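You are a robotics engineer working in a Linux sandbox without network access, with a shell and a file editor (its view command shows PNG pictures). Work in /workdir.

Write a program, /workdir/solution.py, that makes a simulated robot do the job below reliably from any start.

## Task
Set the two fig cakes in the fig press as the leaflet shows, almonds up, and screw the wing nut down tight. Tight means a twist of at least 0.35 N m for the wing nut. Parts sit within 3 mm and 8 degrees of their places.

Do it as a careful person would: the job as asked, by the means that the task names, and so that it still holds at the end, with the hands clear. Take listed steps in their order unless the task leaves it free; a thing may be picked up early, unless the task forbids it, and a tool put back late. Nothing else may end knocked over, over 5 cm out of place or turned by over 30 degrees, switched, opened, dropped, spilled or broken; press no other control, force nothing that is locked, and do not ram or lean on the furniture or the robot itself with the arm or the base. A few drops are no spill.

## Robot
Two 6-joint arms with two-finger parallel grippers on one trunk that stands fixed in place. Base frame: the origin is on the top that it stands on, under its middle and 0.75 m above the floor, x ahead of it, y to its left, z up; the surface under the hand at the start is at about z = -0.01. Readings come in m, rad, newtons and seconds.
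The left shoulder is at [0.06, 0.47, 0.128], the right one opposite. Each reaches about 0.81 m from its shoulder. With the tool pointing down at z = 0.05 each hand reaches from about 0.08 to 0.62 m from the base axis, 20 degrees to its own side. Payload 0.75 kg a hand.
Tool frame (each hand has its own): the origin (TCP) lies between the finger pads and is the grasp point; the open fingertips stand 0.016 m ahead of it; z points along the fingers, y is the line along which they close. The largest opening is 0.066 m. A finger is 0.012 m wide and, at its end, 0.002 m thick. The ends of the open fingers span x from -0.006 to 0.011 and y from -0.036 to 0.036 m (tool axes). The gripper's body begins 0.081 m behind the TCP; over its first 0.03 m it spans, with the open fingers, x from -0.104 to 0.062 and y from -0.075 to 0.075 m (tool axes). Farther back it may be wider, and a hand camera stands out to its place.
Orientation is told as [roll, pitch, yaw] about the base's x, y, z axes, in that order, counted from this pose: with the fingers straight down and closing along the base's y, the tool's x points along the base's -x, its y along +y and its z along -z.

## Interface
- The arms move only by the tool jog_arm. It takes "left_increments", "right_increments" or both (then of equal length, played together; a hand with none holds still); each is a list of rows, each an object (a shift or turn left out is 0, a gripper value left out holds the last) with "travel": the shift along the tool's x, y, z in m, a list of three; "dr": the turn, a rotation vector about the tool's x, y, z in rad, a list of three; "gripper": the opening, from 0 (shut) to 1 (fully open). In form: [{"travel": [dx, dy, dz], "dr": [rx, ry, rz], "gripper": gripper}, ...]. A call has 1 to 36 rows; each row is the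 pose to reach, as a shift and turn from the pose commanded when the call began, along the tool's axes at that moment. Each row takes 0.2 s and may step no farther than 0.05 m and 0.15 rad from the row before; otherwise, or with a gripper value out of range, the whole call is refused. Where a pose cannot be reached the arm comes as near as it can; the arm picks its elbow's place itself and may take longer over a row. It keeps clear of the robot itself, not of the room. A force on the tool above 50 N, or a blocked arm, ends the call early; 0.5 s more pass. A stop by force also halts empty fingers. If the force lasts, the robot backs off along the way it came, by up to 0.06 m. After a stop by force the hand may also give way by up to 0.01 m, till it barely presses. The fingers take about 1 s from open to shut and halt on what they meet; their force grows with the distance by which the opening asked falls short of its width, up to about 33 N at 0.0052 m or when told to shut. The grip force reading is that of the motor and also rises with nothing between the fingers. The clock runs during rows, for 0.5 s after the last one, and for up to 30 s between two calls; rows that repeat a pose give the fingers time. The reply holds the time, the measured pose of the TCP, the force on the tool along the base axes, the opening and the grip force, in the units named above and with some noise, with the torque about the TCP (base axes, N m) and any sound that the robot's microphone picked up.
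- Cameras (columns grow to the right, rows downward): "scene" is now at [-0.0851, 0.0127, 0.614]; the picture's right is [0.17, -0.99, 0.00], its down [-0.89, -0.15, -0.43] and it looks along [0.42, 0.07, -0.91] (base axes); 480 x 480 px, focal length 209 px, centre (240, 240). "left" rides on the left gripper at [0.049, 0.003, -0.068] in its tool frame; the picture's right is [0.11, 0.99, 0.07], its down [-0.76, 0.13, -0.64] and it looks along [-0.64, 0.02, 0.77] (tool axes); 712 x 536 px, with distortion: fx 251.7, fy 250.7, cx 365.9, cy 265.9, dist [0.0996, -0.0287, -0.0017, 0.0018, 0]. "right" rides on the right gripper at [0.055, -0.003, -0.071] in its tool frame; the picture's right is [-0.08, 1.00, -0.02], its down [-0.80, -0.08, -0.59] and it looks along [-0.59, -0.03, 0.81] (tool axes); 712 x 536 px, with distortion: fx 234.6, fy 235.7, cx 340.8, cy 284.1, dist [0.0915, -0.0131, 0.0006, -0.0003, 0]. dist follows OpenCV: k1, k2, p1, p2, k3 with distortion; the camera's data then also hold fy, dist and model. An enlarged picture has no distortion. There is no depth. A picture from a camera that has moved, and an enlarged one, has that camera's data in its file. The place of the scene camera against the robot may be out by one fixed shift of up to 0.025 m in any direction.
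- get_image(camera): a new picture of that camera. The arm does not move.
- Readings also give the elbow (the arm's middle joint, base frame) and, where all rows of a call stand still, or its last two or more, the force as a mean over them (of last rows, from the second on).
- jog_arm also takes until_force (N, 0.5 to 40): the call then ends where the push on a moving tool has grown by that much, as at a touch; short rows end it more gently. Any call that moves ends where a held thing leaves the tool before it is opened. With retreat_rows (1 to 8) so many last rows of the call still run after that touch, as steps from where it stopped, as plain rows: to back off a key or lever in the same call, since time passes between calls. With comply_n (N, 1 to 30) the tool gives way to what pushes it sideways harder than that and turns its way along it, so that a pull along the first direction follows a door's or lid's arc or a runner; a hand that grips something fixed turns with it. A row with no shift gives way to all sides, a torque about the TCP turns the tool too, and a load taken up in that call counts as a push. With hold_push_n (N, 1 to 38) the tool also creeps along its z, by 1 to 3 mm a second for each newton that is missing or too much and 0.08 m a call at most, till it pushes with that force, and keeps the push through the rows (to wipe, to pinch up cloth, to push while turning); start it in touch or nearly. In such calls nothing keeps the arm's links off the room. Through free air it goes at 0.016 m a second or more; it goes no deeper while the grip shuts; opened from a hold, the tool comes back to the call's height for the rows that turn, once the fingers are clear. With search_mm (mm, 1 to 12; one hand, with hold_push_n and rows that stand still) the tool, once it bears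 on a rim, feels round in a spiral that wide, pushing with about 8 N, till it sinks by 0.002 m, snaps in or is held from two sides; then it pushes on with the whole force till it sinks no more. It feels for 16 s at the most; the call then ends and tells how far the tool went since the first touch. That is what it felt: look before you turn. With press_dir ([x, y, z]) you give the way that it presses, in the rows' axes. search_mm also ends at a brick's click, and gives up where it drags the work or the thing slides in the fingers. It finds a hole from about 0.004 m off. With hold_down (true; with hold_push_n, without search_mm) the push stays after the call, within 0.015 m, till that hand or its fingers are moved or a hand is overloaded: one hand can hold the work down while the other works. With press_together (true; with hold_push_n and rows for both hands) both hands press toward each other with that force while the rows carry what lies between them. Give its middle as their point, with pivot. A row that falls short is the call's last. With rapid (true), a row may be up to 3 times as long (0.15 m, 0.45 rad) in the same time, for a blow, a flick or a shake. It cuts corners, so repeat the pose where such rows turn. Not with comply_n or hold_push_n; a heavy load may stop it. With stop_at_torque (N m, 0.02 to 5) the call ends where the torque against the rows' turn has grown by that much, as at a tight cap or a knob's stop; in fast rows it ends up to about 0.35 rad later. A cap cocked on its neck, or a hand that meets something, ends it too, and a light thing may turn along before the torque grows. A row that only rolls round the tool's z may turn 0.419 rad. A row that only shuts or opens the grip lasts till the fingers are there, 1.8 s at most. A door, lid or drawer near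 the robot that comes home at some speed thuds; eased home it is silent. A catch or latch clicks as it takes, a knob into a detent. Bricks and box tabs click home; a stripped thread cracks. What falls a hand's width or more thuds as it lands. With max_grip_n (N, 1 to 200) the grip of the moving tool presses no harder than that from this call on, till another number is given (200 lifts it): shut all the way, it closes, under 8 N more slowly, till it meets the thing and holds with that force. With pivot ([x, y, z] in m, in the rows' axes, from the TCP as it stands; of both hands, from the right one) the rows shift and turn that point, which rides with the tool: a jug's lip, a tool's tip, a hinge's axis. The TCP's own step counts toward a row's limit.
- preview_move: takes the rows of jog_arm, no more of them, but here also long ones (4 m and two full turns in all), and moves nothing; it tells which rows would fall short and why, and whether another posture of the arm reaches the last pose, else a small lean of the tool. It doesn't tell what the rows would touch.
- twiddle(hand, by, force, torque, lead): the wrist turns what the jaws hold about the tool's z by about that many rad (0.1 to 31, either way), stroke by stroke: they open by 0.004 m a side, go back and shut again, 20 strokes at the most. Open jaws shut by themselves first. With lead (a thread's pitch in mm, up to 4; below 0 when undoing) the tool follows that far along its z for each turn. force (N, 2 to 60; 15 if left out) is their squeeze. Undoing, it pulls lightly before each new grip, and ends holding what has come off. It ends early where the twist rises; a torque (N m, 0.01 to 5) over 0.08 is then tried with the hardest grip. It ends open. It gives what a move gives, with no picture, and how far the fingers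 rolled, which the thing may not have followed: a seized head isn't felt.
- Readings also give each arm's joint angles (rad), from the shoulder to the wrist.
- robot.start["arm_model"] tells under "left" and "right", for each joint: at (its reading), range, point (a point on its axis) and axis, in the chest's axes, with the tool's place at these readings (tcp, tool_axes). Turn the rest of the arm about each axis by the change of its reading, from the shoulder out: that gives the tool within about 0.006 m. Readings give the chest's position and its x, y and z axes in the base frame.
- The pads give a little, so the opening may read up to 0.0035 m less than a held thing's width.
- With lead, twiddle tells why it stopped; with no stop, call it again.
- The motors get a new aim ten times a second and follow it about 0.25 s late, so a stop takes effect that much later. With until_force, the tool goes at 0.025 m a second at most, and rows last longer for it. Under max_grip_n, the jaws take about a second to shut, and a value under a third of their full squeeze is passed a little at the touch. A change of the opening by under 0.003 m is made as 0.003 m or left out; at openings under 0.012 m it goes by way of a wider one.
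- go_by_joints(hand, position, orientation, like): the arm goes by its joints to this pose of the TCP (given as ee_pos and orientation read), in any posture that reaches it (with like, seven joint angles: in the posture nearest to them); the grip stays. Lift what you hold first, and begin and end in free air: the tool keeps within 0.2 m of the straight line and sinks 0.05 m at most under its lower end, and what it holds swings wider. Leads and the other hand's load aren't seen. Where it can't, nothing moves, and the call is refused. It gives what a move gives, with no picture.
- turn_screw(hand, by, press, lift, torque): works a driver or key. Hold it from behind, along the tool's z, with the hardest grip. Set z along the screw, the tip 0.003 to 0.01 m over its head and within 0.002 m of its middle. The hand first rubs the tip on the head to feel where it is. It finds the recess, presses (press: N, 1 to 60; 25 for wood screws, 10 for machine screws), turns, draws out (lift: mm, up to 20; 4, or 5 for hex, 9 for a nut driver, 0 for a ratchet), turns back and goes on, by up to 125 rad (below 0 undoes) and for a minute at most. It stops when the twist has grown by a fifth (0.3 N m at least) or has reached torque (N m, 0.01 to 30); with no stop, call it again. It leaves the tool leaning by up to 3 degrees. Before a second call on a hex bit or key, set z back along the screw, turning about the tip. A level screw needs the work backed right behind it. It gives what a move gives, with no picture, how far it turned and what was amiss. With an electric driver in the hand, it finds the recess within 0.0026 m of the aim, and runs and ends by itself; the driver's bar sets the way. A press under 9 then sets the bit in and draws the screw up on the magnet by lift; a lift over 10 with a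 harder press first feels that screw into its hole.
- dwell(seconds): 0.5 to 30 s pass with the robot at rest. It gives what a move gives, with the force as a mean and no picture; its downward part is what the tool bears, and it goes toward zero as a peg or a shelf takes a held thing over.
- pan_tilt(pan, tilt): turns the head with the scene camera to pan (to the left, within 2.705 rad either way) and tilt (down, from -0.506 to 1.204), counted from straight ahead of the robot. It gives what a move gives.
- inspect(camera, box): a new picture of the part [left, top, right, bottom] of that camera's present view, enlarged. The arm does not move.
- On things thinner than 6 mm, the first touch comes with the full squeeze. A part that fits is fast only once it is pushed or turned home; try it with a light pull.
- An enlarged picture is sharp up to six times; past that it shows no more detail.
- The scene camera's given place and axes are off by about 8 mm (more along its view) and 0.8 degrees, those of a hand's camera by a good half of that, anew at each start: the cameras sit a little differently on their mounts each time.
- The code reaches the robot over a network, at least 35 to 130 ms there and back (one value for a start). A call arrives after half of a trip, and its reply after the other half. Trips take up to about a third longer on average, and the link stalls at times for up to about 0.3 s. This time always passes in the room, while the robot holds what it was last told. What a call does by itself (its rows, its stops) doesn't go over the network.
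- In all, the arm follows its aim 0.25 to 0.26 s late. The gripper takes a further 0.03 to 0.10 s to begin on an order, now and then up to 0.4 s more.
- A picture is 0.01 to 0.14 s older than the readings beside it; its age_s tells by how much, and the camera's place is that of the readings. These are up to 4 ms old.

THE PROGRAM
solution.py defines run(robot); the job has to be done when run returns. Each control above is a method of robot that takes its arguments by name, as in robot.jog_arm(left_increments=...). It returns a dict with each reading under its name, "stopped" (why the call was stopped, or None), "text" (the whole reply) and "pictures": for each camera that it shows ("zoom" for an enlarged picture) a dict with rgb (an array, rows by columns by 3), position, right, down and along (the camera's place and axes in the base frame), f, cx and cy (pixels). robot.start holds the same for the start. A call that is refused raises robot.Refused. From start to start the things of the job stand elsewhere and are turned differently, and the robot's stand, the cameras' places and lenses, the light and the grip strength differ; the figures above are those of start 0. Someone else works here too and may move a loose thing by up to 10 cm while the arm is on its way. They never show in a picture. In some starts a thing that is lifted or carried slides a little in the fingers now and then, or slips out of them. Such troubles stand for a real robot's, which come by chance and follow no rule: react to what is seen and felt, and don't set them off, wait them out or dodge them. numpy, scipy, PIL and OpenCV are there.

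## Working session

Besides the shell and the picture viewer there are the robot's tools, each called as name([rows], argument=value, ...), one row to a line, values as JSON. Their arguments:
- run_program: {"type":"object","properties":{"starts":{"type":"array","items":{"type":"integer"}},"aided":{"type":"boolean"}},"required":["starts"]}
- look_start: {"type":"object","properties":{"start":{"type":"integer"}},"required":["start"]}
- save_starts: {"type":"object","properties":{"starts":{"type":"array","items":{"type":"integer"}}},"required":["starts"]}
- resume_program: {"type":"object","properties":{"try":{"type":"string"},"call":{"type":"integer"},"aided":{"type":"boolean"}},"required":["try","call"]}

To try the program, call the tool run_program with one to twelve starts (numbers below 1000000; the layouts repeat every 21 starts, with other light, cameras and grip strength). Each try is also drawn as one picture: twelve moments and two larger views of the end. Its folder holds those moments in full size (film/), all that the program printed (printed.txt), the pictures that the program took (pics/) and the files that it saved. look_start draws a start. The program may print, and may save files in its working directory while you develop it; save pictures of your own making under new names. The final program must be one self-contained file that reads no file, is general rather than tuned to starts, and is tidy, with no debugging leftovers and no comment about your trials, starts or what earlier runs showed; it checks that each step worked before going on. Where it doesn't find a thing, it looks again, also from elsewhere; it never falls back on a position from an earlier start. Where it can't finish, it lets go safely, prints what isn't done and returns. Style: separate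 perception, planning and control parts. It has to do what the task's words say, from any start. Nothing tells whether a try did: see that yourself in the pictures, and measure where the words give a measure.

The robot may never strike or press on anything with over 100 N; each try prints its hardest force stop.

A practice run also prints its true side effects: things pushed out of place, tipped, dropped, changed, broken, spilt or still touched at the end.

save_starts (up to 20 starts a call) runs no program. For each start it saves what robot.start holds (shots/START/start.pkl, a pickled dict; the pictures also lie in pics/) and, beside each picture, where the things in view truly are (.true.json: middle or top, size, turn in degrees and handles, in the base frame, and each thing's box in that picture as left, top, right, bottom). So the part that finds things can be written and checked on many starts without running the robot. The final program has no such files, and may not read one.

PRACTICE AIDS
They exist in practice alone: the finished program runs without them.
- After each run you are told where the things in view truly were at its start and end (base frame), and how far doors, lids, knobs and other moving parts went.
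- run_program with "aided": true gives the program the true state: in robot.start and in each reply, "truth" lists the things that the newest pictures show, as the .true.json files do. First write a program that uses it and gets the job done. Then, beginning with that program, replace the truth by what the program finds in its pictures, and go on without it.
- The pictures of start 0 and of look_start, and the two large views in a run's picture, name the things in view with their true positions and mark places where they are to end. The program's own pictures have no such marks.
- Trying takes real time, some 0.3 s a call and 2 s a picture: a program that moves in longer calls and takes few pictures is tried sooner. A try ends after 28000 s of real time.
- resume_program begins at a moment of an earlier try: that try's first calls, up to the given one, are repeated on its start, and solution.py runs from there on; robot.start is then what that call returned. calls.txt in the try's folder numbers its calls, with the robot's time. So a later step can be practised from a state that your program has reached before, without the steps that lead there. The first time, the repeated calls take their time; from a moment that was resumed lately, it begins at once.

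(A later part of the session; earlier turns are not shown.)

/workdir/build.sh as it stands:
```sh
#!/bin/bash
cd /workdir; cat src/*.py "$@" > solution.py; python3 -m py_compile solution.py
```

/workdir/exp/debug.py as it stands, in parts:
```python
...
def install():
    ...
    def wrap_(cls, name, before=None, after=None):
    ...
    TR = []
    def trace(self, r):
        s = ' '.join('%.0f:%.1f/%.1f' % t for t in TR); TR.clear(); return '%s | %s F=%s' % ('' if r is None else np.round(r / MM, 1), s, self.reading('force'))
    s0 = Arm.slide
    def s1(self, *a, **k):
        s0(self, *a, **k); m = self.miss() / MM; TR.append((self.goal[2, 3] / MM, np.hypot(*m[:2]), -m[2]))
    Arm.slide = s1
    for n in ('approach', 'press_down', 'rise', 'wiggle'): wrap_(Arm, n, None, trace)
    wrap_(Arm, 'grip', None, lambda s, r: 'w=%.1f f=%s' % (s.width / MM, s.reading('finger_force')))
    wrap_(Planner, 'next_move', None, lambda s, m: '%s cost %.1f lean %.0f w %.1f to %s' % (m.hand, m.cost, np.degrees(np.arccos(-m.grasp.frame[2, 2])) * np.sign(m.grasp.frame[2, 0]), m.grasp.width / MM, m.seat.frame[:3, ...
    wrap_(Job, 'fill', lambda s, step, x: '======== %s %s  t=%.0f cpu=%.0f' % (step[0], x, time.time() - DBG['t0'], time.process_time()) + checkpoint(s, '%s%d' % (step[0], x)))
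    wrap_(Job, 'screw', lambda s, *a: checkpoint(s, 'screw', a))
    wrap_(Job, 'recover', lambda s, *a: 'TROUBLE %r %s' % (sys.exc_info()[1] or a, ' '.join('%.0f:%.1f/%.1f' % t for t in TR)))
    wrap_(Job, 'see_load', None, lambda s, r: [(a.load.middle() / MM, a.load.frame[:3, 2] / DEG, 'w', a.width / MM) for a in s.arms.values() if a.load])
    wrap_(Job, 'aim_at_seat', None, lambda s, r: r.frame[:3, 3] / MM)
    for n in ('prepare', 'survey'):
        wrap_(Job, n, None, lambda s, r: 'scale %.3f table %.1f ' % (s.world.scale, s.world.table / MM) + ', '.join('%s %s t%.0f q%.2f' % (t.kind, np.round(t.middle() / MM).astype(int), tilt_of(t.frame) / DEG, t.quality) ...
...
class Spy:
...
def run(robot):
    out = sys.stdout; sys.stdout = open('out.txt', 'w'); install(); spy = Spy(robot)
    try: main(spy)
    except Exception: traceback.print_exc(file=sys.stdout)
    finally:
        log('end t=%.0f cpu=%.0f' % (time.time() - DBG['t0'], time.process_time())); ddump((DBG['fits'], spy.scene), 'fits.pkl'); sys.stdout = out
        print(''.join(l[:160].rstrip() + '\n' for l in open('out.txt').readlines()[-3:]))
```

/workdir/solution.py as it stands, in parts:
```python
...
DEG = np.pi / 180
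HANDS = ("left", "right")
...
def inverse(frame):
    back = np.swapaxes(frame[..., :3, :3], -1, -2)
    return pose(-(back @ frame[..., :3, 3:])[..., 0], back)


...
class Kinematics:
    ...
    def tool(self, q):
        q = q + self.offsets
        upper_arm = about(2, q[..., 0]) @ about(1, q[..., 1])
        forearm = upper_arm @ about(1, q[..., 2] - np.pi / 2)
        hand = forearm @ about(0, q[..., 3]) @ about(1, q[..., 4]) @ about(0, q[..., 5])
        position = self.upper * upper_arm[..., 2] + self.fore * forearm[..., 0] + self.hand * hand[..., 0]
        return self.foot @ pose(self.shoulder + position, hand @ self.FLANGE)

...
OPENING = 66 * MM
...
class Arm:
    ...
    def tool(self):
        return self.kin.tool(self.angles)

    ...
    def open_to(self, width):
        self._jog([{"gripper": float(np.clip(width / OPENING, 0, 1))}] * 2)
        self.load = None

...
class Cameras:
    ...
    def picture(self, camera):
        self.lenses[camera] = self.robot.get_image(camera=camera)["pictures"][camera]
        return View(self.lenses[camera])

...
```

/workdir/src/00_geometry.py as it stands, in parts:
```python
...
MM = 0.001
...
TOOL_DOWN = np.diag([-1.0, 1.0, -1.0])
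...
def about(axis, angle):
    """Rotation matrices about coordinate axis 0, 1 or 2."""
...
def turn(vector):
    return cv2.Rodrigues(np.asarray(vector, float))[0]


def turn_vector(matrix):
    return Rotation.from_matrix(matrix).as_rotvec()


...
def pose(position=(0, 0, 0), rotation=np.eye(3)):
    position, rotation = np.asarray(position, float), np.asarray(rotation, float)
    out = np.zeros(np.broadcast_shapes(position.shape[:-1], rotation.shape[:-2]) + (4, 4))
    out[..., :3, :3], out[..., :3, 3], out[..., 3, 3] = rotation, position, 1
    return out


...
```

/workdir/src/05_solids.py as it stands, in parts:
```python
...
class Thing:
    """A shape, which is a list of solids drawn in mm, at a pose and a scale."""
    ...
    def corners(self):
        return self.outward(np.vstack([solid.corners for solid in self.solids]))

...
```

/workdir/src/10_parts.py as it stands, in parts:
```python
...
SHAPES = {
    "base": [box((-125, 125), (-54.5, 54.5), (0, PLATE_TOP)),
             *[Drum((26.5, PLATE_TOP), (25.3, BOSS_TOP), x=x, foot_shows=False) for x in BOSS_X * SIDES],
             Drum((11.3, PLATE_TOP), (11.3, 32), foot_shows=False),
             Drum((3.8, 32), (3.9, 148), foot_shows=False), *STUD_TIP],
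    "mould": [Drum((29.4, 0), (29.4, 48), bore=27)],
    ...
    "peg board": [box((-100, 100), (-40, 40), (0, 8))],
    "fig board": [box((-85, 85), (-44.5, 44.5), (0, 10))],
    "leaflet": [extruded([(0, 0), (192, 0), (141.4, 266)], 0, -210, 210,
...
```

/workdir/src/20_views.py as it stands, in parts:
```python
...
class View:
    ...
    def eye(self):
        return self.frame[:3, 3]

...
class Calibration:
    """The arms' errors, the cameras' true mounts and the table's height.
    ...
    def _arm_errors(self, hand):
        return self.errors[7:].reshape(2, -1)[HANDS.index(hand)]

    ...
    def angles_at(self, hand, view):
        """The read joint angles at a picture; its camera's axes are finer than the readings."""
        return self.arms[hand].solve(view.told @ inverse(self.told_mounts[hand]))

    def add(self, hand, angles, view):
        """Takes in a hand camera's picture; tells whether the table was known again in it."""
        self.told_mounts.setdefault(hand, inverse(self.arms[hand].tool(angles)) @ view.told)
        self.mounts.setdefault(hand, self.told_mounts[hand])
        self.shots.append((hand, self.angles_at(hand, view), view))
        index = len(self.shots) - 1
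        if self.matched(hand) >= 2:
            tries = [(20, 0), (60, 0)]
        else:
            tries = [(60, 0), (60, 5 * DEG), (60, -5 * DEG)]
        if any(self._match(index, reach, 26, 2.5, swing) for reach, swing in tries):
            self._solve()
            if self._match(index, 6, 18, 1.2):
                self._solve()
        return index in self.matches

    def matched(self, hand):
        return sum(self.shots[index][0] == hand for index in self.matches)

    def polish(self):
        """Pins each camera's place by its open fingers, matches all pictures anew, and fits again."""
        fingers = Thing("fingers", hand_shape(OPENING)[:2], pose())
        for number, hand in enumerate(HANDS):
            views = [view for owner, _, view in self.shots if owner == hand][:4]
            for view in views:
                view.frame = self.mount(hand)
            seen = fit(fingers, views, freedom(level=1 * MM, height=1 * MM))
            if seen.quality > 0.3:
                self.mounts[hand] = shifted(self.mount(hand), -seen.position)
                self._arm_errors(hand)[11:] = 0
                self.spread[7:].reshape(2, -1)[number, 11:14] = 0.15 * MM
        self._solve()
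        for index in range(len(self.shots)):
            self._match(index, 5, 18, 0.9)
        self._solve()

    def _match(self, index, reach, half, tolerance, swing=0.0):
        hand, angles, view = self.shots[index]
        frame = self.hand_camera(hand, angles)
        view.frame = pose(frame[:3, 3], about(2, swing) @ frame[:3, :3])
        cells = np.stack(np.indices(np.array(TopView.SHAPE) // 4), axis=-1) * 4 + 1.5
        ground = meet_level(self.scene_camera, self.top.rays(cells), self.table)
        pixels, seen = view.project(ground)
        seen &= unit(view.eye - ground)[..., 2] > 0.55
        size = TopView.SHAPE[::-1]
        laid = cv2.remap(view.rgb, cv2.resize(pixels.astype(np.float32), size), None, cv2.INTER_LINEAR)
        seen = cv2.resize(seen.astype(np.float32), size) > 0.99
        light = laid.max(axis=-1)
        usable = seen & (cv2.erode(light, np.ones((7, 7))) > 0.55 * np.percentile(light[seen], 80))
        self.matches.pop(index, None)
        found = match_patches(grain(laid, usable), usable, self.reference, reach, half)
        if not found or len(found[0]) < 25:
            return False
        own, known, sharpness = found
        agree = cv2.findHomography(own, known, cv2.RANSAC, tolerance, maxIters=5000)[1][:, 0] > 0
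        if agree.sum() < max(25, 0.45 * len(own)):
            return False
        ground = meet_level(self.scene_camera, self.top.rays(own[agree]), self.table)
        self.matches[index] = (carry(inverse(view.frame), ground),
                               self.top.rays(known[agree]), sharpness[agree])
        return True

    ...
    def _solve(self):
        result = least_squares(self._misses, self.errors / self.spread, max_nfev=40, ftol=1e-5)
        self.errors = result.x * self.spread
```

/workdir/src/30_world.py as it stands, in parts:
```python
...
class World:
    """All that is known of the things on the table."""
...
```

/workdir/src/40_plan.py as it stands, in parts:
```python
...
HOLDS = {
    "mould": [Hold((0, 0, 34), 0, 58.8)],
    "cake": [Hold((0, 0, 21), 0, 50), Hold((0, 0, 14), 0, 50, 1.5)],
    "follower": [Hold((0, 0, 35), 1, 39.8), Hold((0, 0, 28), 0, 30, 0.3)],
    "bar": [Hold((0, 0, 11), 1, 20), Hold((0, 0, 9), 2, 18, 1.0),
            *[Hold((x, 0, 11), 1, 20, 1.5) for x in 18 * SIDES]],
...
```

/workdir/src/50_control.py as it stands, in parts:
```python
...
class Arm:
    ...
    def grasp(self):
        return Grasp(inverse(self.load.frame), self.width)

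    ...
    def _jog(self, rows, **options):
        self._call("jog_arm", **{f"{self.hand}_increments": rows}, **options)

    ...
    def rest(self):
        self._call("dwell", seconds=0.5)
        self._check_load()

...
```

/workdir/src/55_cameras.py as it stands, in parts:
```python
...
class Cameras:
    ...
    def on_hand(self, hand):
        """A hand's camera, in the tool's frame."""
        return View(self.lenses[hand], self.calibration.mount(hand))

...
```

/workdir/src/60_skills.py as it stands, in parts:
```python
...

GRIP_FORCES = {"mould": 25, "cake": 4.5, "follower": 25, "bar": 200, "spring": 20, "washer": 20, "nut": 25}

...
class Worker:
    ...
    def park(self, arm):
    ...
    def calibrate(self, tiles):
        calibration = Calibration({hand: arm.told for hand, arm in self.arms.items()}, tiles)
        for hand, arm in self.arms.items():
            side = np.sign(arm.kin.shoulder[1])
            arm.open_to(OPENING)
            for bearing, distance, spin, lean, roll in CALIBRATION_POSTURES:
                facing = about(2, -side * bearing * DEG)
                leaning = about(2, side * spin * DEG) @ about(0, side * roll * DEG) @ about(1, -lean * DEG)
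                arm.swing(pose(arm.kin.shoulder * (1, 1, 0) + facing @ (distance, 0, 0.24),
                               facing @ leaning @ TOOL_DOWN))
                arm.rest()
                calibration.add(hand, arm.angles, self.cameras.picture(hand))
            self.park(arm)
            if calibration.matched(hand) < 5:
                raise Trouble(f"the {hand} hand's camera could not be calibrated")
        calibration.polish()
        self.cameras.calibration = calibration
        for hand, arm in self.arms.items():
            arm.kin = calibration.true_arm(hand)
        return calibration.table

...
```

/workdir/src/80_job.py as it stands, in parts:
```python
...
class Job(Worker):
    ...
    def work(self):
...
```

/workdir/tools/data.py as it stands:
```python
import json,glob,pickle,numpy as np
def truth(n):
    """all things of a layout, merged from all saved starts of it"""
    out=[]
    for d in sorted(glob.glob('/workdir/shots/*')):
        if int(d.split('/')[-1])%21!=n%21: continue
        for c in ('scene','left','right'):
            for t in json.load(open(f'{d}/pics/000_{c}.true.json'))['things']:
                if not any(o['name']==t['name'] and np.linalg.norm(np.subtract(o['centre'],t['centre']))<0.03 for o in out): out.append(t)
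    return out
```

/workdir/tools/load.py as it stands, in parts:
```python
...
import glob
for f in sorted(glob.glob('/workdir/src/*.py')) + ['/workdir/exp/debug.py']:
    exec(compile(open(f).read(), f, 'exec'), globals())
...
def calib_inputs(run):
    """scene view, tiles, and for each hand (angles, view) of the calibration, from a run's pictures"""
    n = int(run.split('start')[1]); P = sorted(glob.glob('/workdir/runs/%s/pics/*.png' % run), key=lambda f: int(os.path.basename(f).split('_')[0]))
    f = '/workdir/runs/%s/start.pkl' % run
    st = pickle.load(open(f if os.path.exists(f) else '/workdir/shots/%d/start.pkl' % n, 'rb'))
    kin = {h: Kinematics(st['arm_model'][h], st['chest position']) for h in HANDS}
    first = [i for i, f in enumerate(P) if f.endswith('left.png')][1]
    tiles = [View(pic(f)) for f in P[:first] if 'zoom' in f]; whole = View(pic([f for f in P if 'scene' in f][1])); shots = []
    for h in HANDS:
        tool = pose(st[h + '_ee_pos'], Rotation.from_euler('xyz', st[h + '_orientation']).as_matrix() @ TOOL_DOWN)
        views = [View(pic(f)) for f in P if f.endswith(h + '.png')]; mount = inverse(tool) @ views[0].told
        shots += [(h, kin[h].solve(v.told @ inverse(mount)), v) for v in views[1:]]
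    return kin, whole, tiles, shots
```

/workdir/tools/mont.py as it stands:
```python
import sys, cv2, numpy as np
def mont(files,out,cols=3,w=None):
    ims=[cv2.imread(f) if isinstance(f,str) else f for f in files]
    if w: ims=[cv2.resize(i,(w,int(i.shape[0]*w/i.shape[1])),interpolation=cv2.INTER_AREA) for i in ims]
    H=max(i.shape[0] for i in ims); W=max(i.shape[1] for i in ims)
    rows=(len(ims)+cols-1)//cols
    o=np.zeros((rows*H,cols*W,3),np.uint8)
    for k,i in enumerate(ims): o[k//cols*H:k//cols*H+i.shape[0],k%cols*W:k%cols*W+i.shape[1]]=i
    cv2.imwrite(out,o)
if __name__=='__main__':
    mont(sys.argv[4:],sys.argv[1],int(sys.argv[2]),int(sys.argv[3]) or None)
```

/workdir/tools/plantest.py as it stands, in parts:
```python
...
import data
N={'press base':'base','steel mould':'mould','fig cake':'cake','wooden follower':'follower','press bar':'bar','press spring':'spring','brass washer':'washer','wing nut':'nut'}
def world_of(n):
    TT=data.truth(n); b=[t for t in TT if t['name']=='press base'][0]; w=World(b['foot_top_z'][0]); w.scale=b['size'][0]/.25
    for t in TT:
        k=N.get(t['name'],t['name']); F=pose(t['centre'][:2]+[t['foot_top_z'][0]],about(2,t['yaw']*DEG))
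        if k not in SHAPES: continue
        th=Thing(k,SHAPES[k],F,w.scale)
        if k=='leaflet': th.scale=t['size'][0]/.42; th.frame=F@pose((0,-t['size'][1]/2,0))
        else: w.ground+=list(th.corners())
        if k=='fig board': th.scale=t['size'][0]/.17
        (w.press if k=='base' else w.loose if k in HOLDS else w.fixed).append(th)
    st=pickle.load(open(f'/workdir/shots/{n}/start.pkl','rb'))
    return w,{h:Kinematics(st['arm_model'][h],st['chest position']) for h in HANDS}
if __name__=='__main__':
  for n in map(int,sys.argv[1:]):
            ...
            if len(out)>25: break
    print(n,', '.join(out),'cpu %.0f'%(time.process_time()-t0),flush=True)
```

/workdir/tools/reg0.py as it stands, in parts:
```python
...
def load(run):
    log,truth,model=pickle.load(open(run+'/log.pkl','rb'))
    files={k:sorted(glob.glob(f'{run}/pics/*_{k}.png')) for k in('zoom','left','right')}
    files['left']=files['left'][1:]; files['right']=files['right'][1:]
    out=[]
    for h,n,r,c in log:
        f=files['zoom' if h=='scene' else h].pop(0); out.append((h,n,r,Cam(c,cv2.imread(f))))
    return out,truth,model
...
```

```bash
cd /workdir && cat > tools/sub.py <<'EOF'
def sub(f,a,b,n=1):
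    f=f if f.startswith('/') else '/workdir/'+f
    s=open(f).read(); assert s.count(a)>=1,(f,a); open(f,'w').write(s.replace(a,b) if n==0 else s.replace(a,b,n))
def between(f,a,b,new):
    f='/workdir/'+f; s=open(f).read(); i=s.index(a); j=s.index(b,i+1) if b else len(s); open(f,'w').write(s[:i]+new+s[j:])
EOF
python3 - <<'EOF'
exec(open('/workdir/tools/sub.py').read())
f='src/20_views.py'
between(f,'    def add(self, hand','    def matched','''    def add(self, hand, shots):
        """Takes in a hand's pictures, each with its joint angles; tells in how many the table was known again."""
        angles, view = shots[0]
        self.told_mounts.setdefault(hand, inverse(self.arms[hand].tool(angles)) @ view.told)
        self.mounts.setdefault(hand, self.told_mounts[hand])
        self.shots += [(hand, self.angles_at(hand, view), view) for _, view in shots]
        for swing in np.array([0, 5, -5, 0]) * DEG:
            for index in range(len(self.shots) - len(shots), len(self.shots)):
                reach, swing = (20, 0.0) if self.matched(hand) >= 2 else (60, swing)
                if index not in self.matches and self._match(index, reach, 26, 2.5, 0.2, swing):
                    self._solve()
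                    self._match(index, 6, 18, 1.2, 0.45)
                    self._solve()
        return self.matched(hand)

''')
sub(f,"self._match(index, 5, 18, 0.9)","self._match(index, 5, 18, 0.9, 0.4)")
sub(f,"def _match(self, index, reach, half, tolerance, swing=0.0):","def _match(self, index, reach, half, tolerance, share, swing=0.0):")
sub(f,"max(25, 0.45 * len(own))","max(25, share * len(own))")
f='src/60_skills.py'
sub(f,"            arm.open_to(OPENING)\n            for bearing","            arm.open_to(OPENING)\n            shots = []\n            for bearing")
sub(f,"calibration.add(hand, arm.angles, self.cameras.picture(hand))","shots.append((arm.angles, self.cameras.picture(hand)))")
sub(f,"if calibration.matched(hand) < 5:","if calibration.add(hand, shots) < 5:")
sub('exp/debug.py',"install(); spy = Spy(robot)","install(); spy = Spy(robot); pickle.dump({k: v for k, v in robot.start.items() if k != 'pictures'}, open('start.pkl', 'wb'))")
sub('exp/debug.py',"    wrap_(Arm, 'grip'","    wrap_(Calibration, 'polish', None, lambda s, r: '%s %s %s' % ([len(s.matches[i][0]) if i in s.matches else 0 for i in range(len(s.shots))], *[s._arm_errors(h)[:6] / DEG for h in HANDS]))\n    wrap_(Arm, 'grip'")
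EOF
cat > /tmp/t1.py <<'EOF'
exec(open('/workdir/tools/load.py').read())
for run in sys.argv[1:]:
    kin, whole, tiles, shots = calib_inputs(run); t=time.process_time()
    c=Calibration(kin,tiles)
    for h in HANDS:
        s=[(a,v) for hh,a,v in shots if hh==h]
        if s: print(run,h,c.add(h,s), (c._arm_errors(h)[:6]/DEG),[len(c.matches[i][0]) if i in c.matches else 0 for i in range(len(c.shots))][-9:],time.process_time()-t)
EOF
OMP_NUM_THREADS=1 python3 /tmp/t1.py 013_start1 013_start2 013_start8; ./build.sh exp/debug.py; python3 -m pyflakes solution.py 2>&1 | head
```

```text
013_start1 left 9 [-1.2 -0.1 -0.4  5.4 -2.7  1.4] [231, 212, 247, 274, 131, 125, 353, 384, 183] 6.5825173260000005
013_start2 left 9 [-0.7  0.2  0.1  2.8 -0.6 -2.5] [287, 215, 229, 218, 166, 130, 259, 343, 229] 6.2998120140000005
013_start2 right 9 [ 0.8  0.4  0.  -2.8  0.5 -1. ] [400, 184, 290, 220, 191, 119, 320, 303, 186] 15.356680723
013_start8 left 9 [ 0.2 -0.2  0.4 -0.5  0.4  0.2] [292, 243, 289, 279, 163, 151, 286, 391, 201] 7.275695734999999
013_start8 right 9 [-0.2  0.   0.2  1.2 -0.7  0.3] [360, 197, 270, 195, 157, 117, 326, 309, 157] 16.236935258
python3.13: No module named pyflakes
```

```bash
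cd /workdir && cat > tools/mock.py <<'EOF'
"""dry run of planning and control: ideal robot, no pictures"""
import sys; sys.path[:0]=['/workdir/tools']
exec(open('/workdir/tools/load.py').read())
import data
N={'press base':'base','steel mould':'mould','fig cake':'cake','wooden follower':'follower','press bar':'bar','press spring':'spring','brass washer':'washer','wing nut':'nut'}
def world_of(n):
    TT=data.truth(n); b=[t for t in TT if t['name']=='press base'][0]; w=World(b['foot_top_z'][0]); w.scale=b['size'][0]/.25
    for t in TT:
        k=N.get(t['name'],t['name']); F=pose(t['centre'][:2]+[t['foot_top_z'][0]],about(2,t['yaw']*DEG))
        if k not in SHAPES: continue
        th=Thing(k,SHAPES[k],F,w.scale)
        if k=='leaflet': th.scale=t['size'][0]/.42; th.frame=F@pose((0,-t['size'][1]/2,0))
        else: w.ground+=list(th.corners())
        if k=='fig board': th.scale=t['size'][0]/.17
        (w.press if k=='base' else w.loose if k in HOLDS else w.fixed).append(th)
    return w
class Mock:
    class Refused(Exception): pass
    def __init__(s,n):
        s.start=pickle.load(open(f'/workdir/shots/{n}/start.pkl','rb')); s.state={k:v for k,v in s.start.items() if k!='pictures'}; s.state['stopped']=None; s.calls=s.pics=0; s.turned=0
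        s.cmd={h:pose(s.start[h+'_ee_pos'],Rotation.from_euler('xyz',s.start[h+'_orientation']).as_matrix()@TOOL_DOWN) for h in HANDS}
    def reply(s):
        s.calls+=1
        for h in HANDS:
            a=s.job.arms[h]; T=a.told.tool(a.wanted)
            s.state[h+'_ee_pos']=T[:3,3]; s.state[h+'_orientation']=Rotation.from_matrix(T[:3,:3]@TOOL_DOWN).as_euler('xyz')
        return dict(s.state)
    def jog_arm(s,**k):
        for h in HANDS:
            rows=k.get(h+'_increments'); prev=np.eye(4)
            if not rows: continue
            assert len(rows)<=36
            for r in rows:
                T=pose(r.get('travel',(0,0,0)),turn(r.get('dr',(0,0,0)))); d=inverse(prev)@T; prev=T; v=turn_vector(d[:3,:3])
                if np.linalg.norm(d[:3,3])>0.05 or np.linalg.norm(v)>0.15: raise s.Refused('step %s %s'%(d[:3,3]/MM,v/DEG))
                if 'gripper' in r:
                    w=r['gripper']*OPENING
                    s.state[h+'_grip_width']=w if w>0 else s.meets
        return s.reply()
    def go_by_joints(s,**k): return s.reply()
    def dwell(s,**k): return s.reply()
    def get_image(s,camera): s.pics+=1; return dict(s.reply(),pictures=s.start['pictures'])
def dry(n,extra=None):
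    r=Mock(n); job=r.job=Job(r); G=globals(); out=[]; t0=time.process_time()
    G['fit']=lambda thing,*a,**k: replace(thing,quality=0.7)
    def prepare():
        for a in job.arms.values(): job.park(a)
        job.world=world_of(n); c=job.cameras.calibration=Calibration({h:a.told for h,a in job.arms.items()},[job.cameras.picture('scene')])
        for h in HANDS: c.told_mounts[h]=c.mounts[h]=inverse(r.cmd[h])@job.cameras.picture(h).told
    job.prepare=prepare
    def close_up(arm,*a): r.pics+=1; arm.rest(); return job.cameras.on_hand(arm.hand)
    job.cameras.close_up=close_up; job.survey=lambda *a: [job.park(a) for a in job.arms.values()]
    take=job.take
    def take1(arm,thing,grasp): r.meets=grasp.width; out.append('%s:%s%.0f'%(thing.kind[:3],arm.hand[0],np.degrees(np.arccos(-grasp.frame[2,2])))); take(arm,thing,grasp)
    job.take=take1
    if extra: extra(job)
    try: job.work()
    except SystemError: pass
    print(n,*out,'calls',r.calls,'pics',r.pics,'cpu %.0f'%(time.process_time()-t0),flush=True)
if __name__=='__main__':
    for n in map(int,sys.argv[1:]):
        try: dry(n)
        except Exception: print(n,traceback.format_exc(-3))
EOF
export OMP_NUM_THREADS=1; (python3 tools/mock.py 0 1 2 3 4 5 6 7 8 9 > /tmp/a.txt 2>&1 & python3 tools/mock.py 10 11 12 13 14 15 16 17 18 19 > /tmp/b.txt 2>&1; wait); cat /tmp/a.txt /tmp/b.txt | cut -c1-250 | head -60
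```

```text
0 mou:l10 mou:l10 cak:l10 cak:l10 fol:r20 fol:l20 bar:r10 bar:l0 spr:l0 was:l10 nut:r0 nut:l0 calls 658 pics 101 cpu 22
1 mou:r10 mou:l20 cak:r20 cak:l30 fol:l30 fol:l20 bar:r0 bar:l0 spr:l0 was:l0 nut:l0 calls 616 pics 96 cpu 18
2 mou:r10 mou:l10 cak:l10 cak:l10 fol:r10 fol:l0 bar:r0 bar:l0 spr:l10 was:l20 nut:r0 nut:l0 calls 655 pics 101 cpu 19
3 mou:l10 mou:l10 cak:r10 cak:l20 fol:r10 fol:r0 fol:l10 bar:r20 spr:l0 was:l0 nut:l0 calls 618 pics 96 cpu 15
4 mou:r10 mou:l10 cak:r10 cak:r0 cak:l10 fol:r10 fol:l10 bar:r20 spr:l0 was:l0 nut:l0 calls 615 pics 96 cpu 16
5 mou:l0 mou:l10 cak:l10 cak:l10 fol:r10 fol:l20 bar:r10 spr:r10 was:r10 nut:r0 calls 570 pics 91 cpu 11
6 mou:l10 mou:l10 cak:l0 cak:l10 fol:r10 fol:r0 fol:l10 bar:r30 spr:l10 was:l20 nut:r0 nut:l0 calls 660 pics 101 cpu 15
7 mou:l10 mou:l10 cak:r10 cak:l20 fol:r10 fol:l20 bar:r20 spr:l0 was:l0 nut:l0 calls 579 pics 91 cpu 11
8 mou:r10 mou:l10 cak:r10 cak:l20 fol:r0 fol:l0 bar:r20 spr:l0 was:l0 nut:l0 calls 571 pics 91 cpu 12
9 mou:l10 mou:l10 cak:r10 cak:r0 cak:l10 fol:r10 fol:r0 fol:l10 bar:r30 spr:l10 was:l0 nut:l0 calls 659 pics 101 cpu 18
10 mou:l0 mou:l10 cak:l10 cak:l10 fol:r10 fol:l10 bar:r20 spr:r10 was:r10 nut:r0 calls 578 pics 91 cpu 13
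11 mou:l0 mou:l10 cak:r10 cak:r10 fol:r0 fol:r0 fol:l0 bar:r10 spr:l10 was:l10 nut:l0 calls 612 pics 96 cpu 16
12 mou:l10 mou:l10 cak:l10 cak:l10 fol:r10 fol:r0 fol:l0 bar:r20 spr:r20 was:r20 nut:r10 nut:l0 calls 663 pics 101 cpu 18
13 mou:r10 mou:l10 cak:l10 cak:l10 fol:r10 fol:l20 bar:r0 bar:l0 spr:l10 was:l20 nut:r0 nut:l0 calls 667 pics 101 cpu 19
14 mou:r10 mou:l10 cak:l10 cak:l10 fol:r10 fol:l10 bar:r30 spr:l0 was:l20 nut:r0 nut:l0 calls 619 pics 96 cpu 17
15 mou:r10 mou:l10 cak:l10 cak:l10 fol:r10 fol:l10 bar:r30 spr:r20 was:r20 nut:r0 nut:l0 calls 623 pics 96 cpu 13
16 mou:r10 mou:l10 cak:r10 cak:l20 fol:r10 fol:l10 bar:r30 spr:l0 was:l0 nut:l0 calls 583 pics 91 cpu 12
17 mou:l10 mou:l10 cak:l0 cak:l10 fol:r10 fol:l10 bar:l20 spr:r20 was:r10 nut:r0 nut:l0 calls 614 pics 96 cpu 12
18 mou:r20 mou:l10 cak:l0 cak:r10 cak:l10 fol:r0 fol:r0 bar:r10 spr:r10 was:r10 nut:r0 calls 606 pics 96 cpu 15
19 mou:r10 mou:r0 mou:l10 cak:l10 cak:l10 fol:l0 fol:r10 fol:l10 bar:r20 spr:r20 was:r20 nut:r0 nut:l0 calls 699 pics 106 cpu 19
```

run_program(starts=[5,8,1,2], aided=true)

```text
start 5: the program ran to its end; ended at 467 s after 436 calls; force stops 0; side effects: none; picture: runs/014_start5/film.png
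truly, at the start (base frame, m): press base middle [0.142, 0.02, 0.076], turned -95.0 degrees; steel mould middle [0.117, 0.328, 0.016], turned -62.0 degrees; fig cake middle [0.307, 0.242, 0.017], turned -8.0 degrees; wooden follower middle [0.277, -0.097, 0.015], turned -109.0 degrees; steel mould middle [0.09, 0.23, 0.016], turned -134.0 degrees; fig cake middle [0.298, 0.149, 0.017], turned 9.0 degrees; wooden follower middle [0.235, -0.263, 0.015], turned -39.0 degrees; press bar middle [0.327, -0.174, 0.001], turned -99.0 degrees; press spring middle [0.134, -0.173, 0.015], turned -115.0 degrees; brass washer middle [0.133, -0.237, 0.015], turned -106.0 degrees; wing nut middle [0.126, -0.302, 0.013], turned -37.0 degrees; stoneware crock middle [0.415, -0.457, 0.06], turned -145.0 degrees; fig board middle [0.301, 0.194, -0.002], turned -80.0 degrees; leaflet middle [0.498, 0.332, 0.121], turned -92.0 degrees; peg board middle [0.133, -0.237, 0.004], turned -91.0 degrees
truly, at the end (base frame, m): press base middle [0.142, 0.02, 0.076], turned -95.0 degrees; steel mould middle [0.148, 0.09, 0.044], turned 52.0 degrees; fig cake middle [0.148, 0.089, 0.071], turned -54.0 degrees; wooden follower middle [0.277, -0.097, 0.015], turned -109.0 degrees; steel mould middle [0.136, -0.05, 0.044], turned -109.0 degrees; fig cake middle [0.298, 0.149, 0.017], turned 9.0 degrees; wooden follower middle [0.235, -0.263, 0.015], turned -39.0 degrees; press bar middle [0.327, -0.174, 0.001], turned -99.0 degrees; press spring middle [0.134, -0.173, 0.015], turned -115.0 degrees; brass washer middle [0.133, -0.237, 0.015], turned -106.0 degrees; wing nut middle [0.126, -0.302, 0.013], turned -37.0 degrees; stoneware crock middle [0.415, -0.457, 0.06], turned -145.0 degrees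; leaflet middle [0.498, 0.332, 0.121], turned -92.0 degrees; peg board middle [0.133, -0.237, 0.004], turned -91.0 degrees; fig board middle [0.301, 0.194, -0.002], turned -80.0 degrees
 417  recover TROUBLE Trouble('the cake is not where it was expected')
 436   survey -> scale 0.986 table -7.5 leaflet [506 333 123] t0 q0.53, fig board [304 197  -3] t0 q0.54, peg board [ 132 -236   -4] t0 q0.56, bar [ 325 -172
 436  end t=488 cpu=67

start 8: the program ran to its end; ended at 487 s after 465 calls; force stops 0; side effects: none; picture: runs/014_start8/film.png
truly, at the start (base frame, m): press base middle [0.217, 0.069, 0.072], turned -95.0 degrees; steel mould middle [0.101, 0.306, 0.016], turned -55.0 degrees; fig cake middle [0.164, -0.14, 0.016], turned 153.0 degrees; wooden follower middle [0.173, 0.332, 0.015], turned -91.0 degrees; steel mould middle [0.313, -0.149, 0.016], turned -77.0 degrees; fig cake middle [0.164, -0.231, 0.016], turned 48.0 degrees; wooden follower middle [0.3, -0.24, 0.015], turned -49.0 degrees; press bar middle [0.391, -0.117, 0.002], turned -102.0 degrees; press spring middle [0.319, 0.421, 0.015], turned 88.0 degrees; brass washer middle [0.325, 0.346, 0.014], turned 85.0 degrees; wing nut middle [0.355, 0.281, 0.013], turned 94.0 degrees; leaflet middle [0.517, 0.387, 0.129], turned -100.0 degrees; peg board middle [0.325, 0.346, 0.005], turned -81.0 degrees; fig board middle [0.153, -0.185, -0.002], turned -87.0 degrees
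truly, at the end (base frame, m): press base middle [0.217, 0.069, 0.072], turned -95.0 degrees; steel mould middle [0.223, 0.135, 0.042], turned 106.0 degrees; fig cake middle [0.223, 0.134, 0.067], turned 171.0 degrees; wooden follower middle [0.173, 0.332, 0.015], turned -91.0 degrees; steel mould middle [0.211, 0.003, 0.042], turned -171.0 degrees; fig cake middle [0.165, -0.231, 0.016], turned 48.0 degrees; wooden follower middle [0.3, -0.24, 0.015], turned -49.0 degrees; press bar middle [0.391, -0.117, 0.002], turned -102.0 degrees; press spring middle [0.319, 0.421, 0.015], turned 88.0 degrees; brass washer middle [0.325, 0.346, 0.014], turned 85.0 degrees; wing nut middle [0.355, 0.281, 0.013], turned 94.0 degrees; peg board middle [0.325, 0.346, 0.005], turned -81.0 degrees; leaflet middle [0.517, 0.387, 0.129], turned -100.0 degrees; fig board middle [0.153, -0.185, -0.002], turned -87.0 degrees
 442   rise ->  | 38:1.0/0.1 42:0.9/0.3 48:0.5/0.8 57:0.9/0.2 64:0.5/-0.7 F=[ 0.5  1.4 -6. ]
 465   survey -> scale 0.938 table -7.0 leaflet [520 388 130] t0 q0.45, fig board [ 151 -184   -2] t0 q0.54, peg board [323 348  -3] t0 q0.57, bar [ 389 -116
 465  end t=485 cpu=72

start 1: the program ran to its end; ended at 553 s after 492 calls; force stops 0; side effects: none; picture: runs/014_start1/film.png
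truly, at the start (base frame, m): press base middle [0.202, 0.14, 0.075], turned -78.0 degrees; steel mould middle [0.314, -0.142, 0.015], turned -54.0 degrees; fig cake middle [0.196, -0.159, 0.015], turned 131.0 degrees; wooden follower middle [0.121, 0.34, 0.014], turned -106.0 degrees; steel mould middle [0.316, -0.063, 0.015], turned -68.0 degrees; fig cake middle [0.195, -0.246, 0.015], turned 70.0 degrees; wooden follower middle [0.03, 0.318, 0.014], turned 10.0 degrees; press bar middle [0.409, -0.091, 0.0], turned -93.0 degrees; press spring middle [0.303, 0.465, 0.014], turned 153.0 degrees; brass washer middle [0.291, 0.41, 0.014], turned -77.0 degrees; wing nut middle [0.319, 0.33, 0.012], turned 109.0 degrees; peg board middle [0.291, 0.41, 0.003], turned -75.0 degrees; leaflet middle [0.484, 0.513, 0.121], turned -73.0 degrees; stoneware crock middle [0.539, -0.238, 0.067], turned -89.0 degrees; fig board middle [0.195, -0.203, -0.004], turned -72.0 degrees
truly, at the end (base frame, m): press base middle [0.202, 0.14, 0.075], turned -78.0 degrees; steel mould middle [0.217, 0.072, 0.043], turned 137.0 degrees; fig cake middle [0.187, 0.208, 0.069], turned 145.0 degrees; wooden follower middle [0.121, 0.34, 0.014], turned -106.0 degrees; steel mould middle [0.187, 0.208, 0.043], turned -117.0 degrees; fig cake middle [0.202, -0.217, 0.015], turned 69.0 degrees; wooden follower middle [0.03, 0.318, 0.014], turned 10.0 degrees; press bar middle [0.409, -0.091, 0.0], turned -93.0 degrees; press spring middle [0.303, 0.465, 0.014], turned 153.0 degrees; brass washer middle [0.291, 0.41, 0.014], turned -77.0 degrees; wing nut middle [0.319, 0.33, 0.012], turned 109.0 degrees; peg board middle [0.291, 0.41, 0.003], turned -75.0 degrees; leaflet middle [0.484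, 0.513, 0.121], turned -73.0 degrees; fig board middle [0.195, -0.203, -0.004], turned -72.0 degrees
 469   rise ->  | 36:1.8/-2.3 40:1.5/-1.3 46:0.5/-0.9 55:0.3/-1.0 63:0.6/-0.7 F=[ 0.2 -0.5 -5.4]
 492   survey -> scale 0.992 table -9.7 leaflet [632 124 114] t0 q0.53, fig board [ 199 -201   -5] t0 q0.49, peg board [300 408  -6] t0 q0.62, bar [412 -92   1]
 492  end t=539 cpu=79

start 2: the program ran to its end; ended at 516 s after 474 calls; force stops 0; side effects: none; picture: runs/014_start2/film.png
truly, at the start (base frame, m): press base middle [0.31, 0.1, 0.068], turned -103.0 degrees; steel mould middle [0.275, -0.055, 0.013], turned -128.0 degrees; fig cake middle [0.394, 0.39, 0.013], turned 149.0 degrees; wooden follower middle [0.224, 0.306, 0.012], turned -114.0 degrees; steel mould middle [0.155, 0.27, 0.013], turned -98.0 degrees; fig cake middle [0.343, 0.3, 0.013], turned 53.0 degrees; wooden follower middle [0.29, -0.205, 0.012], turned -39.0 degrees; press bar middle [0.438, -0.097, -0.001], turned -80.0 degrees; press spring middle [0.18, -0.048, 0.012], turned 136.0 degrees; brass washer middle [0.165, -0.131, 0.011], turned -92.0 degrees; wing nut middle [0.143, -0.195, 0.01], turned 33.0 degrees; peg board middle [0.165, -0.131, 0.001], turned -93.0 degrees; fig board middle [0.367, 0.351, -0.005], turned -110.0 degrees; leaflet middle [0.66, 0.288, 0.12], turned -97.0 degrees
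truly, at the end (base frame, m): press base middle [0.31, 0.1, 0.068], turned -103.0 degrees; steel mould middle [0.296, 0.037, 0.038], turned -50.0 degrees; fig cake middle [0.325, 0.165, 0.035], turned -110.0 degrees; wooden follower middle [0.224, 0.306, 0.012], turned -114.0 degrees; steel mould middle [0.324, 0.164, 0.038], turned 40.0 degrees; fig cake middle [0.342, 0.301, 0.013], turned 53.0 degrees; wooden follower middle [0.29, -0.205, 0.012], turned -39.0 degrees; press bar middle [0.438, -0.097, -0.001], turned -80.0 degrees; press spring middle [0.18, -0.048, 0.012], turned 136.0 degrees; brass washer middle [0.165, -0.131, 0.011], turned -92.0 degrees; wing nut middle [0.143, -0.195, 0.01], turned 33.0 degrees; fig board middle [0.367, 0.351, -0.005], turned -110.0 degrees
 456   rise ->  | 34:1.8/-1.7 38:0.1/-0.8 44:0.6/-0.1 53:0.2/-0.4 61:0.4/-0.5 F=[ 0.   0.2 -5.6]
 474   survey -> scale 0.921 table -10.4 leaflet [667 287 120] t0 q0.54, fig board [370 350  -5] t0 q0.53, peg board [ 164 -133   -7] t0 q0.65, bar [439 -98  -4
 474  end t=480 cpu=57
```

```bash
cd /workdir && grep -v "rise ->" runs/014_start5/out.txt | cut -c1-230 | head -90; grep -h "TROUBLE" runs/014_start{8,1,2}/out.txt | cut -c1-150
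```

```text
  80   polish -> [234, 174, 175, 242, 135, 112, 243, 256, 161, 252, 150, 211, 207, 129, 104, 178, 290, 111] [-0.5 -0.3 -0.1  0.6 -1.   0.4] [-2.2  0.2  0.4  5.8  0.  -3. ]
  80  prepare -> scale 0.986 table -7.5 leaflet [506 333 123] t0 q0.53, fig board [304 197  -3] t0 q0.54, peg board [ 132 -236   -4] t0 q0.56, bar [ 325 -172    4] t0 q0.89, mould [120 329  18] t0 q0.55, mould [ 92 232  19] t0 q0.
  80  fill ======== mould 70  t=156 cpu=38
  80   next_move -> left cost 0.2 lean 10 w 58.0 to [150.3  90.8  19.6]
  87   fit#1 mould q=0.48 d=[ 0.4  1.4 -1.3] r=[0. 0. 0.]
  87   fit#2 mould q=0.53 d=[ 0.4  1.3 -1.2] r=[-0.7  0.3 -0. ]
  87   next_move -> left cost 0.2 lean 10 w 58.0 to [150.3  90.8  19.6]
  90   fit#3 mould q=0.61 d=[-0.1 -0.1  0. ] r=[0. 0. 0.]
 102   approach ->  | 330:3.6/7.0 330:2.2/5.1 330:1.0/1.8 330:2.0/1.9 75:2.6/2.0 67:2.5/3.2 63:1.8/0.5 60:0.8/0.6 56:0.5/0.1 52:0.3/0.2 48:0.6/-0.8 44:0.5/-0.3 40:0.9/0.0 39:0.3/-0.7 36:0.3/0.0 F=[ 0.8 -1.2  3.4]
 103   grip -> w=56.7 f=23.0
 109    fit#4 mould q=0.66 d=[-0.2  0.2  0.3] r=[0. 0. 0.]
 109    fit#5 mould q=0.67 d=[-0.2  0.2  0.3] r=[-0.2  0.  -0.1]
 109   see_load -> [(array([ 0.6,  0.2, 19.1]), array([ 10.3,  -0. , -56.4]), 'w', 56.699999999999996)]
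 115    fit#6 base q=0.59 d=[-0.2 -0.1 -0.7] r=[0.  0.  0.1]
 115    fit#7 base q=0.59 d=[-0.2 -0.1 -0.7] r=[0.  0.  0.1]
 115   aim_at_seat -> [150.   90.7  18.9]
 118    fit#8 mould q=0.71 d=[-0.  0. -0.] r=[-0.1  0.  -0. ]
 118    fit#9 mould q=0.71 d=[-0.  0. -0.] r=[-0.1  0.  -0. ]
 118   see_load -> [(array([ 0.6,  0.3, 19. ]), array([ 10.3,  -0.2, -56.4]), 'w', 56.699999999999996)]
 127   approach ->  | 88:1.3/0.5 82:2.4/1.4 78:0.5/-0.1 77:0.3/0.6 73:1.0/0.4 72:0.6/-1.2 71:0.2/-0.5 70:0.3/0.3 F=[ 1.1 -0.1  2.3]
 132   press_down -> 3.9 | 68:0.3/0.5 66:0.3/1.5 64:0.2/0.1 62:0.2/2.1 60:0.0/3.9 F=[ 1.2 -0.2 16.9]
 147   fit#10 mould q=0.61 d=[0.5 0.  2.5] r=[-0.5 -0.5 -0. ]
 147  fill ======== mould -70  t=230 cpu=41
 147   next_move -> left cost 0.7 lean 0 w 58.0 to [136.9 -46.7  18.9]
 154   fit#11 mould q=0.60 d=[ 0.8  1.4 -2.2] r=[0. 0. 0.]
 154   next_move -> left cost 0.7 lean 0 w 58.0 to [136.9 -46.7  18.9]
 157   fit#12 mould q=0.66 d=[-0.1 -0.   0. ] r=[0. 0. 0.]
 168   approach ->  | 75:2.0/1.6 67:1.9/3.7 63:0.7/0.7 60:0.8/0.8 56:1.2/-0.5 52:0.9/1.3 48:0.6/-0.4 44:0.5/-0.8 40:0.5/0.4 37:0.5/-0.3 F=[-0.2 -0.9  4.1]
 169   grip -> w=57.5 f=22.3
 175    fit#13 mould q=0.77 d=[-0.2  0.   0. ] r=[ 0.  -0.2  0. ]
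 175    fit#14 mould q=0.77 d=[-0.2  0.   0. ] r=[-0.  -0.2 -0. ]
 175   see_load -> [(array([ 1.8,  0.3, 19.3]), array([  0.4,  -0.7, -57.3]), 'w', 57.5)]
 181    fit#15 base q=0.52 d=[0.3 0.7 0.5] r=[ 0.   0.  -0.2]
 181    fit#16 base q=0.52 d=[0.3 0.6 0.6] r=[ 0.   0.  -0.2]
 181   aim_at_seat -> [136.9 -46.   19.4]
 184    fit#17 mould q=0.67 d=[-0.1  0.   0.1] r=[0. 0. 0.]
 184    fit#18 mould q=0.67 d=[-0.1  0.   0.1] r=[0. 0. 0.]
 184   see_load -> [(array([ 1.8,  0.3, 19.3]), array([  0.3,  -0.6, -57.3]), 'w', 57.5)]
 195   approach ->  | 111:0.7/-2.6 94:0.9/-0.2 86:1.0/0.2 82:0.7/0.4 78:1.1/-1.0 78:1.0/-4.1 77:2.1/-3.0 76:0.2/1.4 72:2.0/3.0 71:0.2/0.7 F=[ 1.5 -3.3  2.9]
 200   press_down -> 3.4 | 69:0.3/1.3 67:0.8/1.9 65:0.7/2.1 63:0.9/1.6 61:1.0/3.4 F=[ 1.3 -9.5 10.6]
 215   fit#19 mould q=0.71 d=[ 0.  -0.8  2.1] r=[-0.2 -0.5 -0. ]
 215  fill ======== cake 70  t=293 cpu=43
 215   next_move -> left cost 0.8 lean -10 w 49.3 to [150.5  91.4  26.3]
 222   fit#20 cake q=0.52 d=[ 1.8  1.3 -3.1] r=[0.  0.  0.2]
 222   fit#21 cake q=0.55 d=[ 1.8  1.3 -3.1] r=[ 0.  -0.5  0.3]
 222   next_move -> left cost 0.8 lean -10 w 49.3 to [150.5  91.4  26.3]
 225   fit#22 cake q=0.54 d=[0.1 0.1 0. ] r=[0. 0. 0.]
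 225   fit#23 cake q=0.54 d=[0.1 0.1 0. ] r=[0. 0. 0.]
 236   approach ->  | 66:0.6/3.8 59:1.1/4.3 55:1.4/1.4 51:1.3/0.5 47:0.4/-0.5 43:0.4/0.7 39:0.8/-0.4 38:0.8/-1.1 37:0.4/-0.6 36:0.4/0.4 F=[-0.1 -1.7  3.5]
 237   grip -> w=44.0 f=3.4
Setback: the fingers did not close on the cake.
 238  recover TROUBLE Trouble('the fingers did not close on the cake') 
 262   survey -> scale 0.986 table -7.5 leaflet [506 333 123] t0 q0.53, fig board [304 197  -3] t0 q0.54, peg board [ 132 -236   -4] t0 q0.56, bar [ 325 -172    4] t0 q0.89, cake [296 149  23] t0 q0.70, cake [309 243  18] t0 q0.70
 262  fill ======== cake 70  t=331 cpu=46
 262   next_move -> left cost 0.8 lean -10 w 49.3 to [150.5  91.4  26.3]
 269   fit#24 cake q=0.54 d=[-1.  -1.4  0.2] r=[0.  0.  0.1]
 269   fit#25 cake q=0.57 d=[-1.  -1.4  0.2] r=[-0.  -0.6  0.2]
 269   next_move -> left cost 0.8 lean -10 w 49.3 to [150.5  91.4  26.3]
 272   fit#26 cake q=0.60 d=[-0.   0.1  0. ] r=[0. 0. 0.]
 272   fit#27 cake q=0.60 d=[-0.   0.1  0. ] r=[0. 0. 0.]
 282   approach ->  | 66:1.9/1.3 59:2.2/3.0 55:0.7/0.2 51:0.6/-0.2 47:0.7/0.2 43:0.8/-0.9 39:0.6/-0.6 38:0.2/-0.2 36:0.2/0.6 F=[-0.1 -1.1  3.2]
 283   grip -> w=44.3 f=3.2
Setback: the fingers did not close on the cake.
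 284  recover TROUBLE Trouble('the fingers did not close on the cake') 
 308   survey -> scale 0.986 table -7.5 leaflet [506 333 123] t0 q0.53, fig board [304 197  -3] t0 q0.54, peg board [ 132 -236   -4] t0 q0.56, bar [ 325 -172    4] t0 q0.89, cake [296 149  23] t0 q0.70, cake [308 242  18] t0 q0.70
 308  fill ======== cake 70  t=370 cpu=49
 308   next_move -> left cost 0.8 lean -10 w 49.3 to [150.5  91.4  26.3]
 315   fit#28 cake q=0.50 d=[0.5 1.  0.2] r=[ 0.   0.  -0.4]
 315   fit#29 cake q=0.52 d=[0.5 1.  0.2] r=[-0.  -0.5 -0.3]
 315   next_move -> left cost 0.8 lean -10 w 49.3 to [150.5  91.4  26.3]
 318   fit#30 cake q=0.60 d=[ 0.1 -0.1  0. ] r=[0. 0. 0.]
 328   approach ->  | 66:0.4/0.7 59:0.5/1.1 55:0.8/0.8 51:0.5/0.1 47:0.3/0.1 43:0.6/-1.5 39:1.0/0.4 38:0.3/0.1 36:1.1/0.9 F=[ 1.  -1.5  4.8]
 329   grip -> w=43.7 f=3.8
Setback: the fingers did not close on the cake.
 330  recover TROUBLE Trouble('the fingers did not close on the cake') 
 354   survey -> scale 0.986 table -7.5 leaflet [506 333 123] t0 q0.53, fig board [304 197  -3] t0 q0.54, peg board [ 132 -236   -4] t0 q0.56, bar [ 325 -172    4] t0 q0.89, cake [296 149  23] t0 q0.70, cake [309 243  18] t0 q0.70
 354  fill ======== cake 70  t=409 cpu=52
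 354   next_move -> left cost 0.8 lean -10 w 49.3 to [150.5  91.4  26.3]
 361   fit#31 cake q=0.49 d=[-0.   0.5 -0.2] r=[0. 0. 1.]
 361   fit#32 cake q=0.52 d=[ 0.   0.5 -0.3] r=[ 0.  -0.6  1.2]
 361   next_move -> left cost 0.8 lean -10 w 49.3 to [150.5  91.4  26.3]
 364   fit#33 cake q=0.58 d=[0.3 0.3 0. ] r=[0. 0. 0.]
 364   fit#34 cake q=0.58 d=[0.3 0.3 0. ] r=[0. 0. 0.]
 373   approach ->  | 66:0.5/0.8 59:0.9/2.4 55:1.0/1.0 51:0.5/0.6 47:1.0/-0.6 43:0.2/-0.7 39:0.5/-0.3 36:0.5/-0.4 F=[ 1.  -0.9  3.3]
 374   grip -> w=45.1 f=2.7
 380    fit#35 cake q=0.26 d=[0.  0.1 0.3] r=[-0.   0.1  0.4]
 380    fit#36 cake q=0.49 d=[-4.4 -0.2  6.1] r=[ 1.  -5.7  0.5]
 380    fit#37 cake q=0.49 d=[-0.1 -0.   0.1] r=[ 0.1 -0.1  0.1]
 380   see_load -> [(array([-2. , -0.2, 22.3]), array([ -3.5,   0.9, -57.2]), 'w', 45.1)]
 386    fit#38 mould q=0.47 d=[-0.8 -0.3 -0.9] r=[0. 0. 0.]
 242  recover TROUBLE Trouble('the fingers did not close on the cake') 
 295  recover TROUBLE Trouble('the fingers did not close on the cake') 
 388  recover TROUBLE Trouble('the cake is not where it was expected') 
 436  recover TROUBLE Trouble('the fingers did not close on the cake') 
 312  recover TROUBLE Trouble('the cake is not where it was expected') 
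 358  recover TROUBLE Trouble('the fingers did not close on the cake') 
 408  recover TROUBLE Trouble('the fingers did not close on the cake') 
 463  recover TROUBLE Trouble('the fingers did not close on the cake') 
 237  recover TROUBLE Trouble('the fingers did not close on the cake') 
 360  recover TROUBLE Trouble('the fingers did not close on the cake') 
 405  recover TROUBLE Trouble('the fingers did not close on the cake') 
 450  recover TROUBLE Trouble('the fingers did not close on the cake') 
```

```bash
cd /workdir && grep -v "rise ->" runs/014_start5/out.txt | cut -c1-200 | tail -n +91 | head -14; grep -h -A8 "grip -> w=4" runs/014_start2/out.txt | grep -v "rise\|survey\|fill\|next\|Setb" | cut -c1-130 | head -24;  python3 tools/mont.py pics/m1.jpg 2 712 runs/014_start5/f034.jpg runs/014_start5/f037.jpg; python3 tools/mont.py pics/m2.jpg 1 1424 pics/m1.jpg $(ls runs/014_start5/f*.jpg | tail -1)
```

```text
 386    fit#39 mould q=0.47 d=[-0.8 -0.3 -0.9] r=[0. 0. 0.]
 386   aim_at_seat -> [150.3  91.1  27.8]
 389    fit#40 cake q=0.50 d=[ 0.2 -0.  -0.4] r=[ 0.3 -0.  -0. ]
 389    fit#41 cake q=0.50 d=[ 0.2 -0.  -0.4] r=[ 0.3 -0.1  0. ]
 389   see_load -> [(array([-1.9, -0.2, 22. ]), array([ -3.5,   1.2, -57.2]), 'w', 45.1)]
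 398   approach ->  | 123:1.2/1.6 117:1.9/2.5 113:0.3/0.4 111:0.8/-0.1 110:0.6/-0.3 109:0.6/0.7 108:0.3/0.3 104:0.2/0.4 F=[ 0.3 -0.6  2.7]
 403   press_down -> 0.7 | 102:0.7/-0.3 100:0.3/-0.4 98:0.1/0.2 96:0.8/0.4 95:0.1/0.7 F=[ 0.1 -2.   4.2]
 417   fit#42 cake q=0.14 d=[-0.6  3.5 -0.6] r=[-0.8 -0.   3.5]
 417   fit#43 cake q=0.19 d=[-1.1  5.4  3.5] r=[ 1.8 -1.8  9.7]
Setback: the cake is not where it was expected.
 417  recover TROUBLE Trouble('the cake is not where it was expected') 
 436   survey -> scale 0.986 table -7.5 leaflet [506 333 123] t0 q0.53, fig board [304 197  -3] t0 q0.54, peg board [ 132 -236   -4] t0 q0.56, bar [ 325 -172    4] t0 q0.89, cake [296 149  23] t0 q0.7
 436  end t=488 cpu=67
 286   grip -> w=41.4 f=3.2
 292    fit#27 cake q=0.36 d=[ 0.1 -0.4  1.2] r=[ 0.  -0.1 -0.4]
 292    fit#28 cake q=0.38 d=[-1.3 -0.1  2.5] r=[ 0.1 -5.2  0.6]
 292   see_load -> [(array([ 1.1, -0.4, 18.2]), array([ 10.1,   0.1, -56.4]), 'w', 41.4)]
 298    fit#29 mould q=0.54 d=[0.8 0.4 1.1] r=[0. 0. 0.]
 298    fit#30 mould q=0.54 d=[0.8 0.4 1.1] r=[0. 0. 0.]
 298   aim_at_seat -> [324.5 163.3  23.2]
 301    fit#31 cake q=0.39 d=[ 0.  -0.1  0.2] r=[ 0.2  0.2 -0.2]
--
 449   grip -> w=40.5 f=4.1
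 450  recover TROUBLE Trouble('the fingers did not close on the cake') 
 474  end t=480 cpu=57
```

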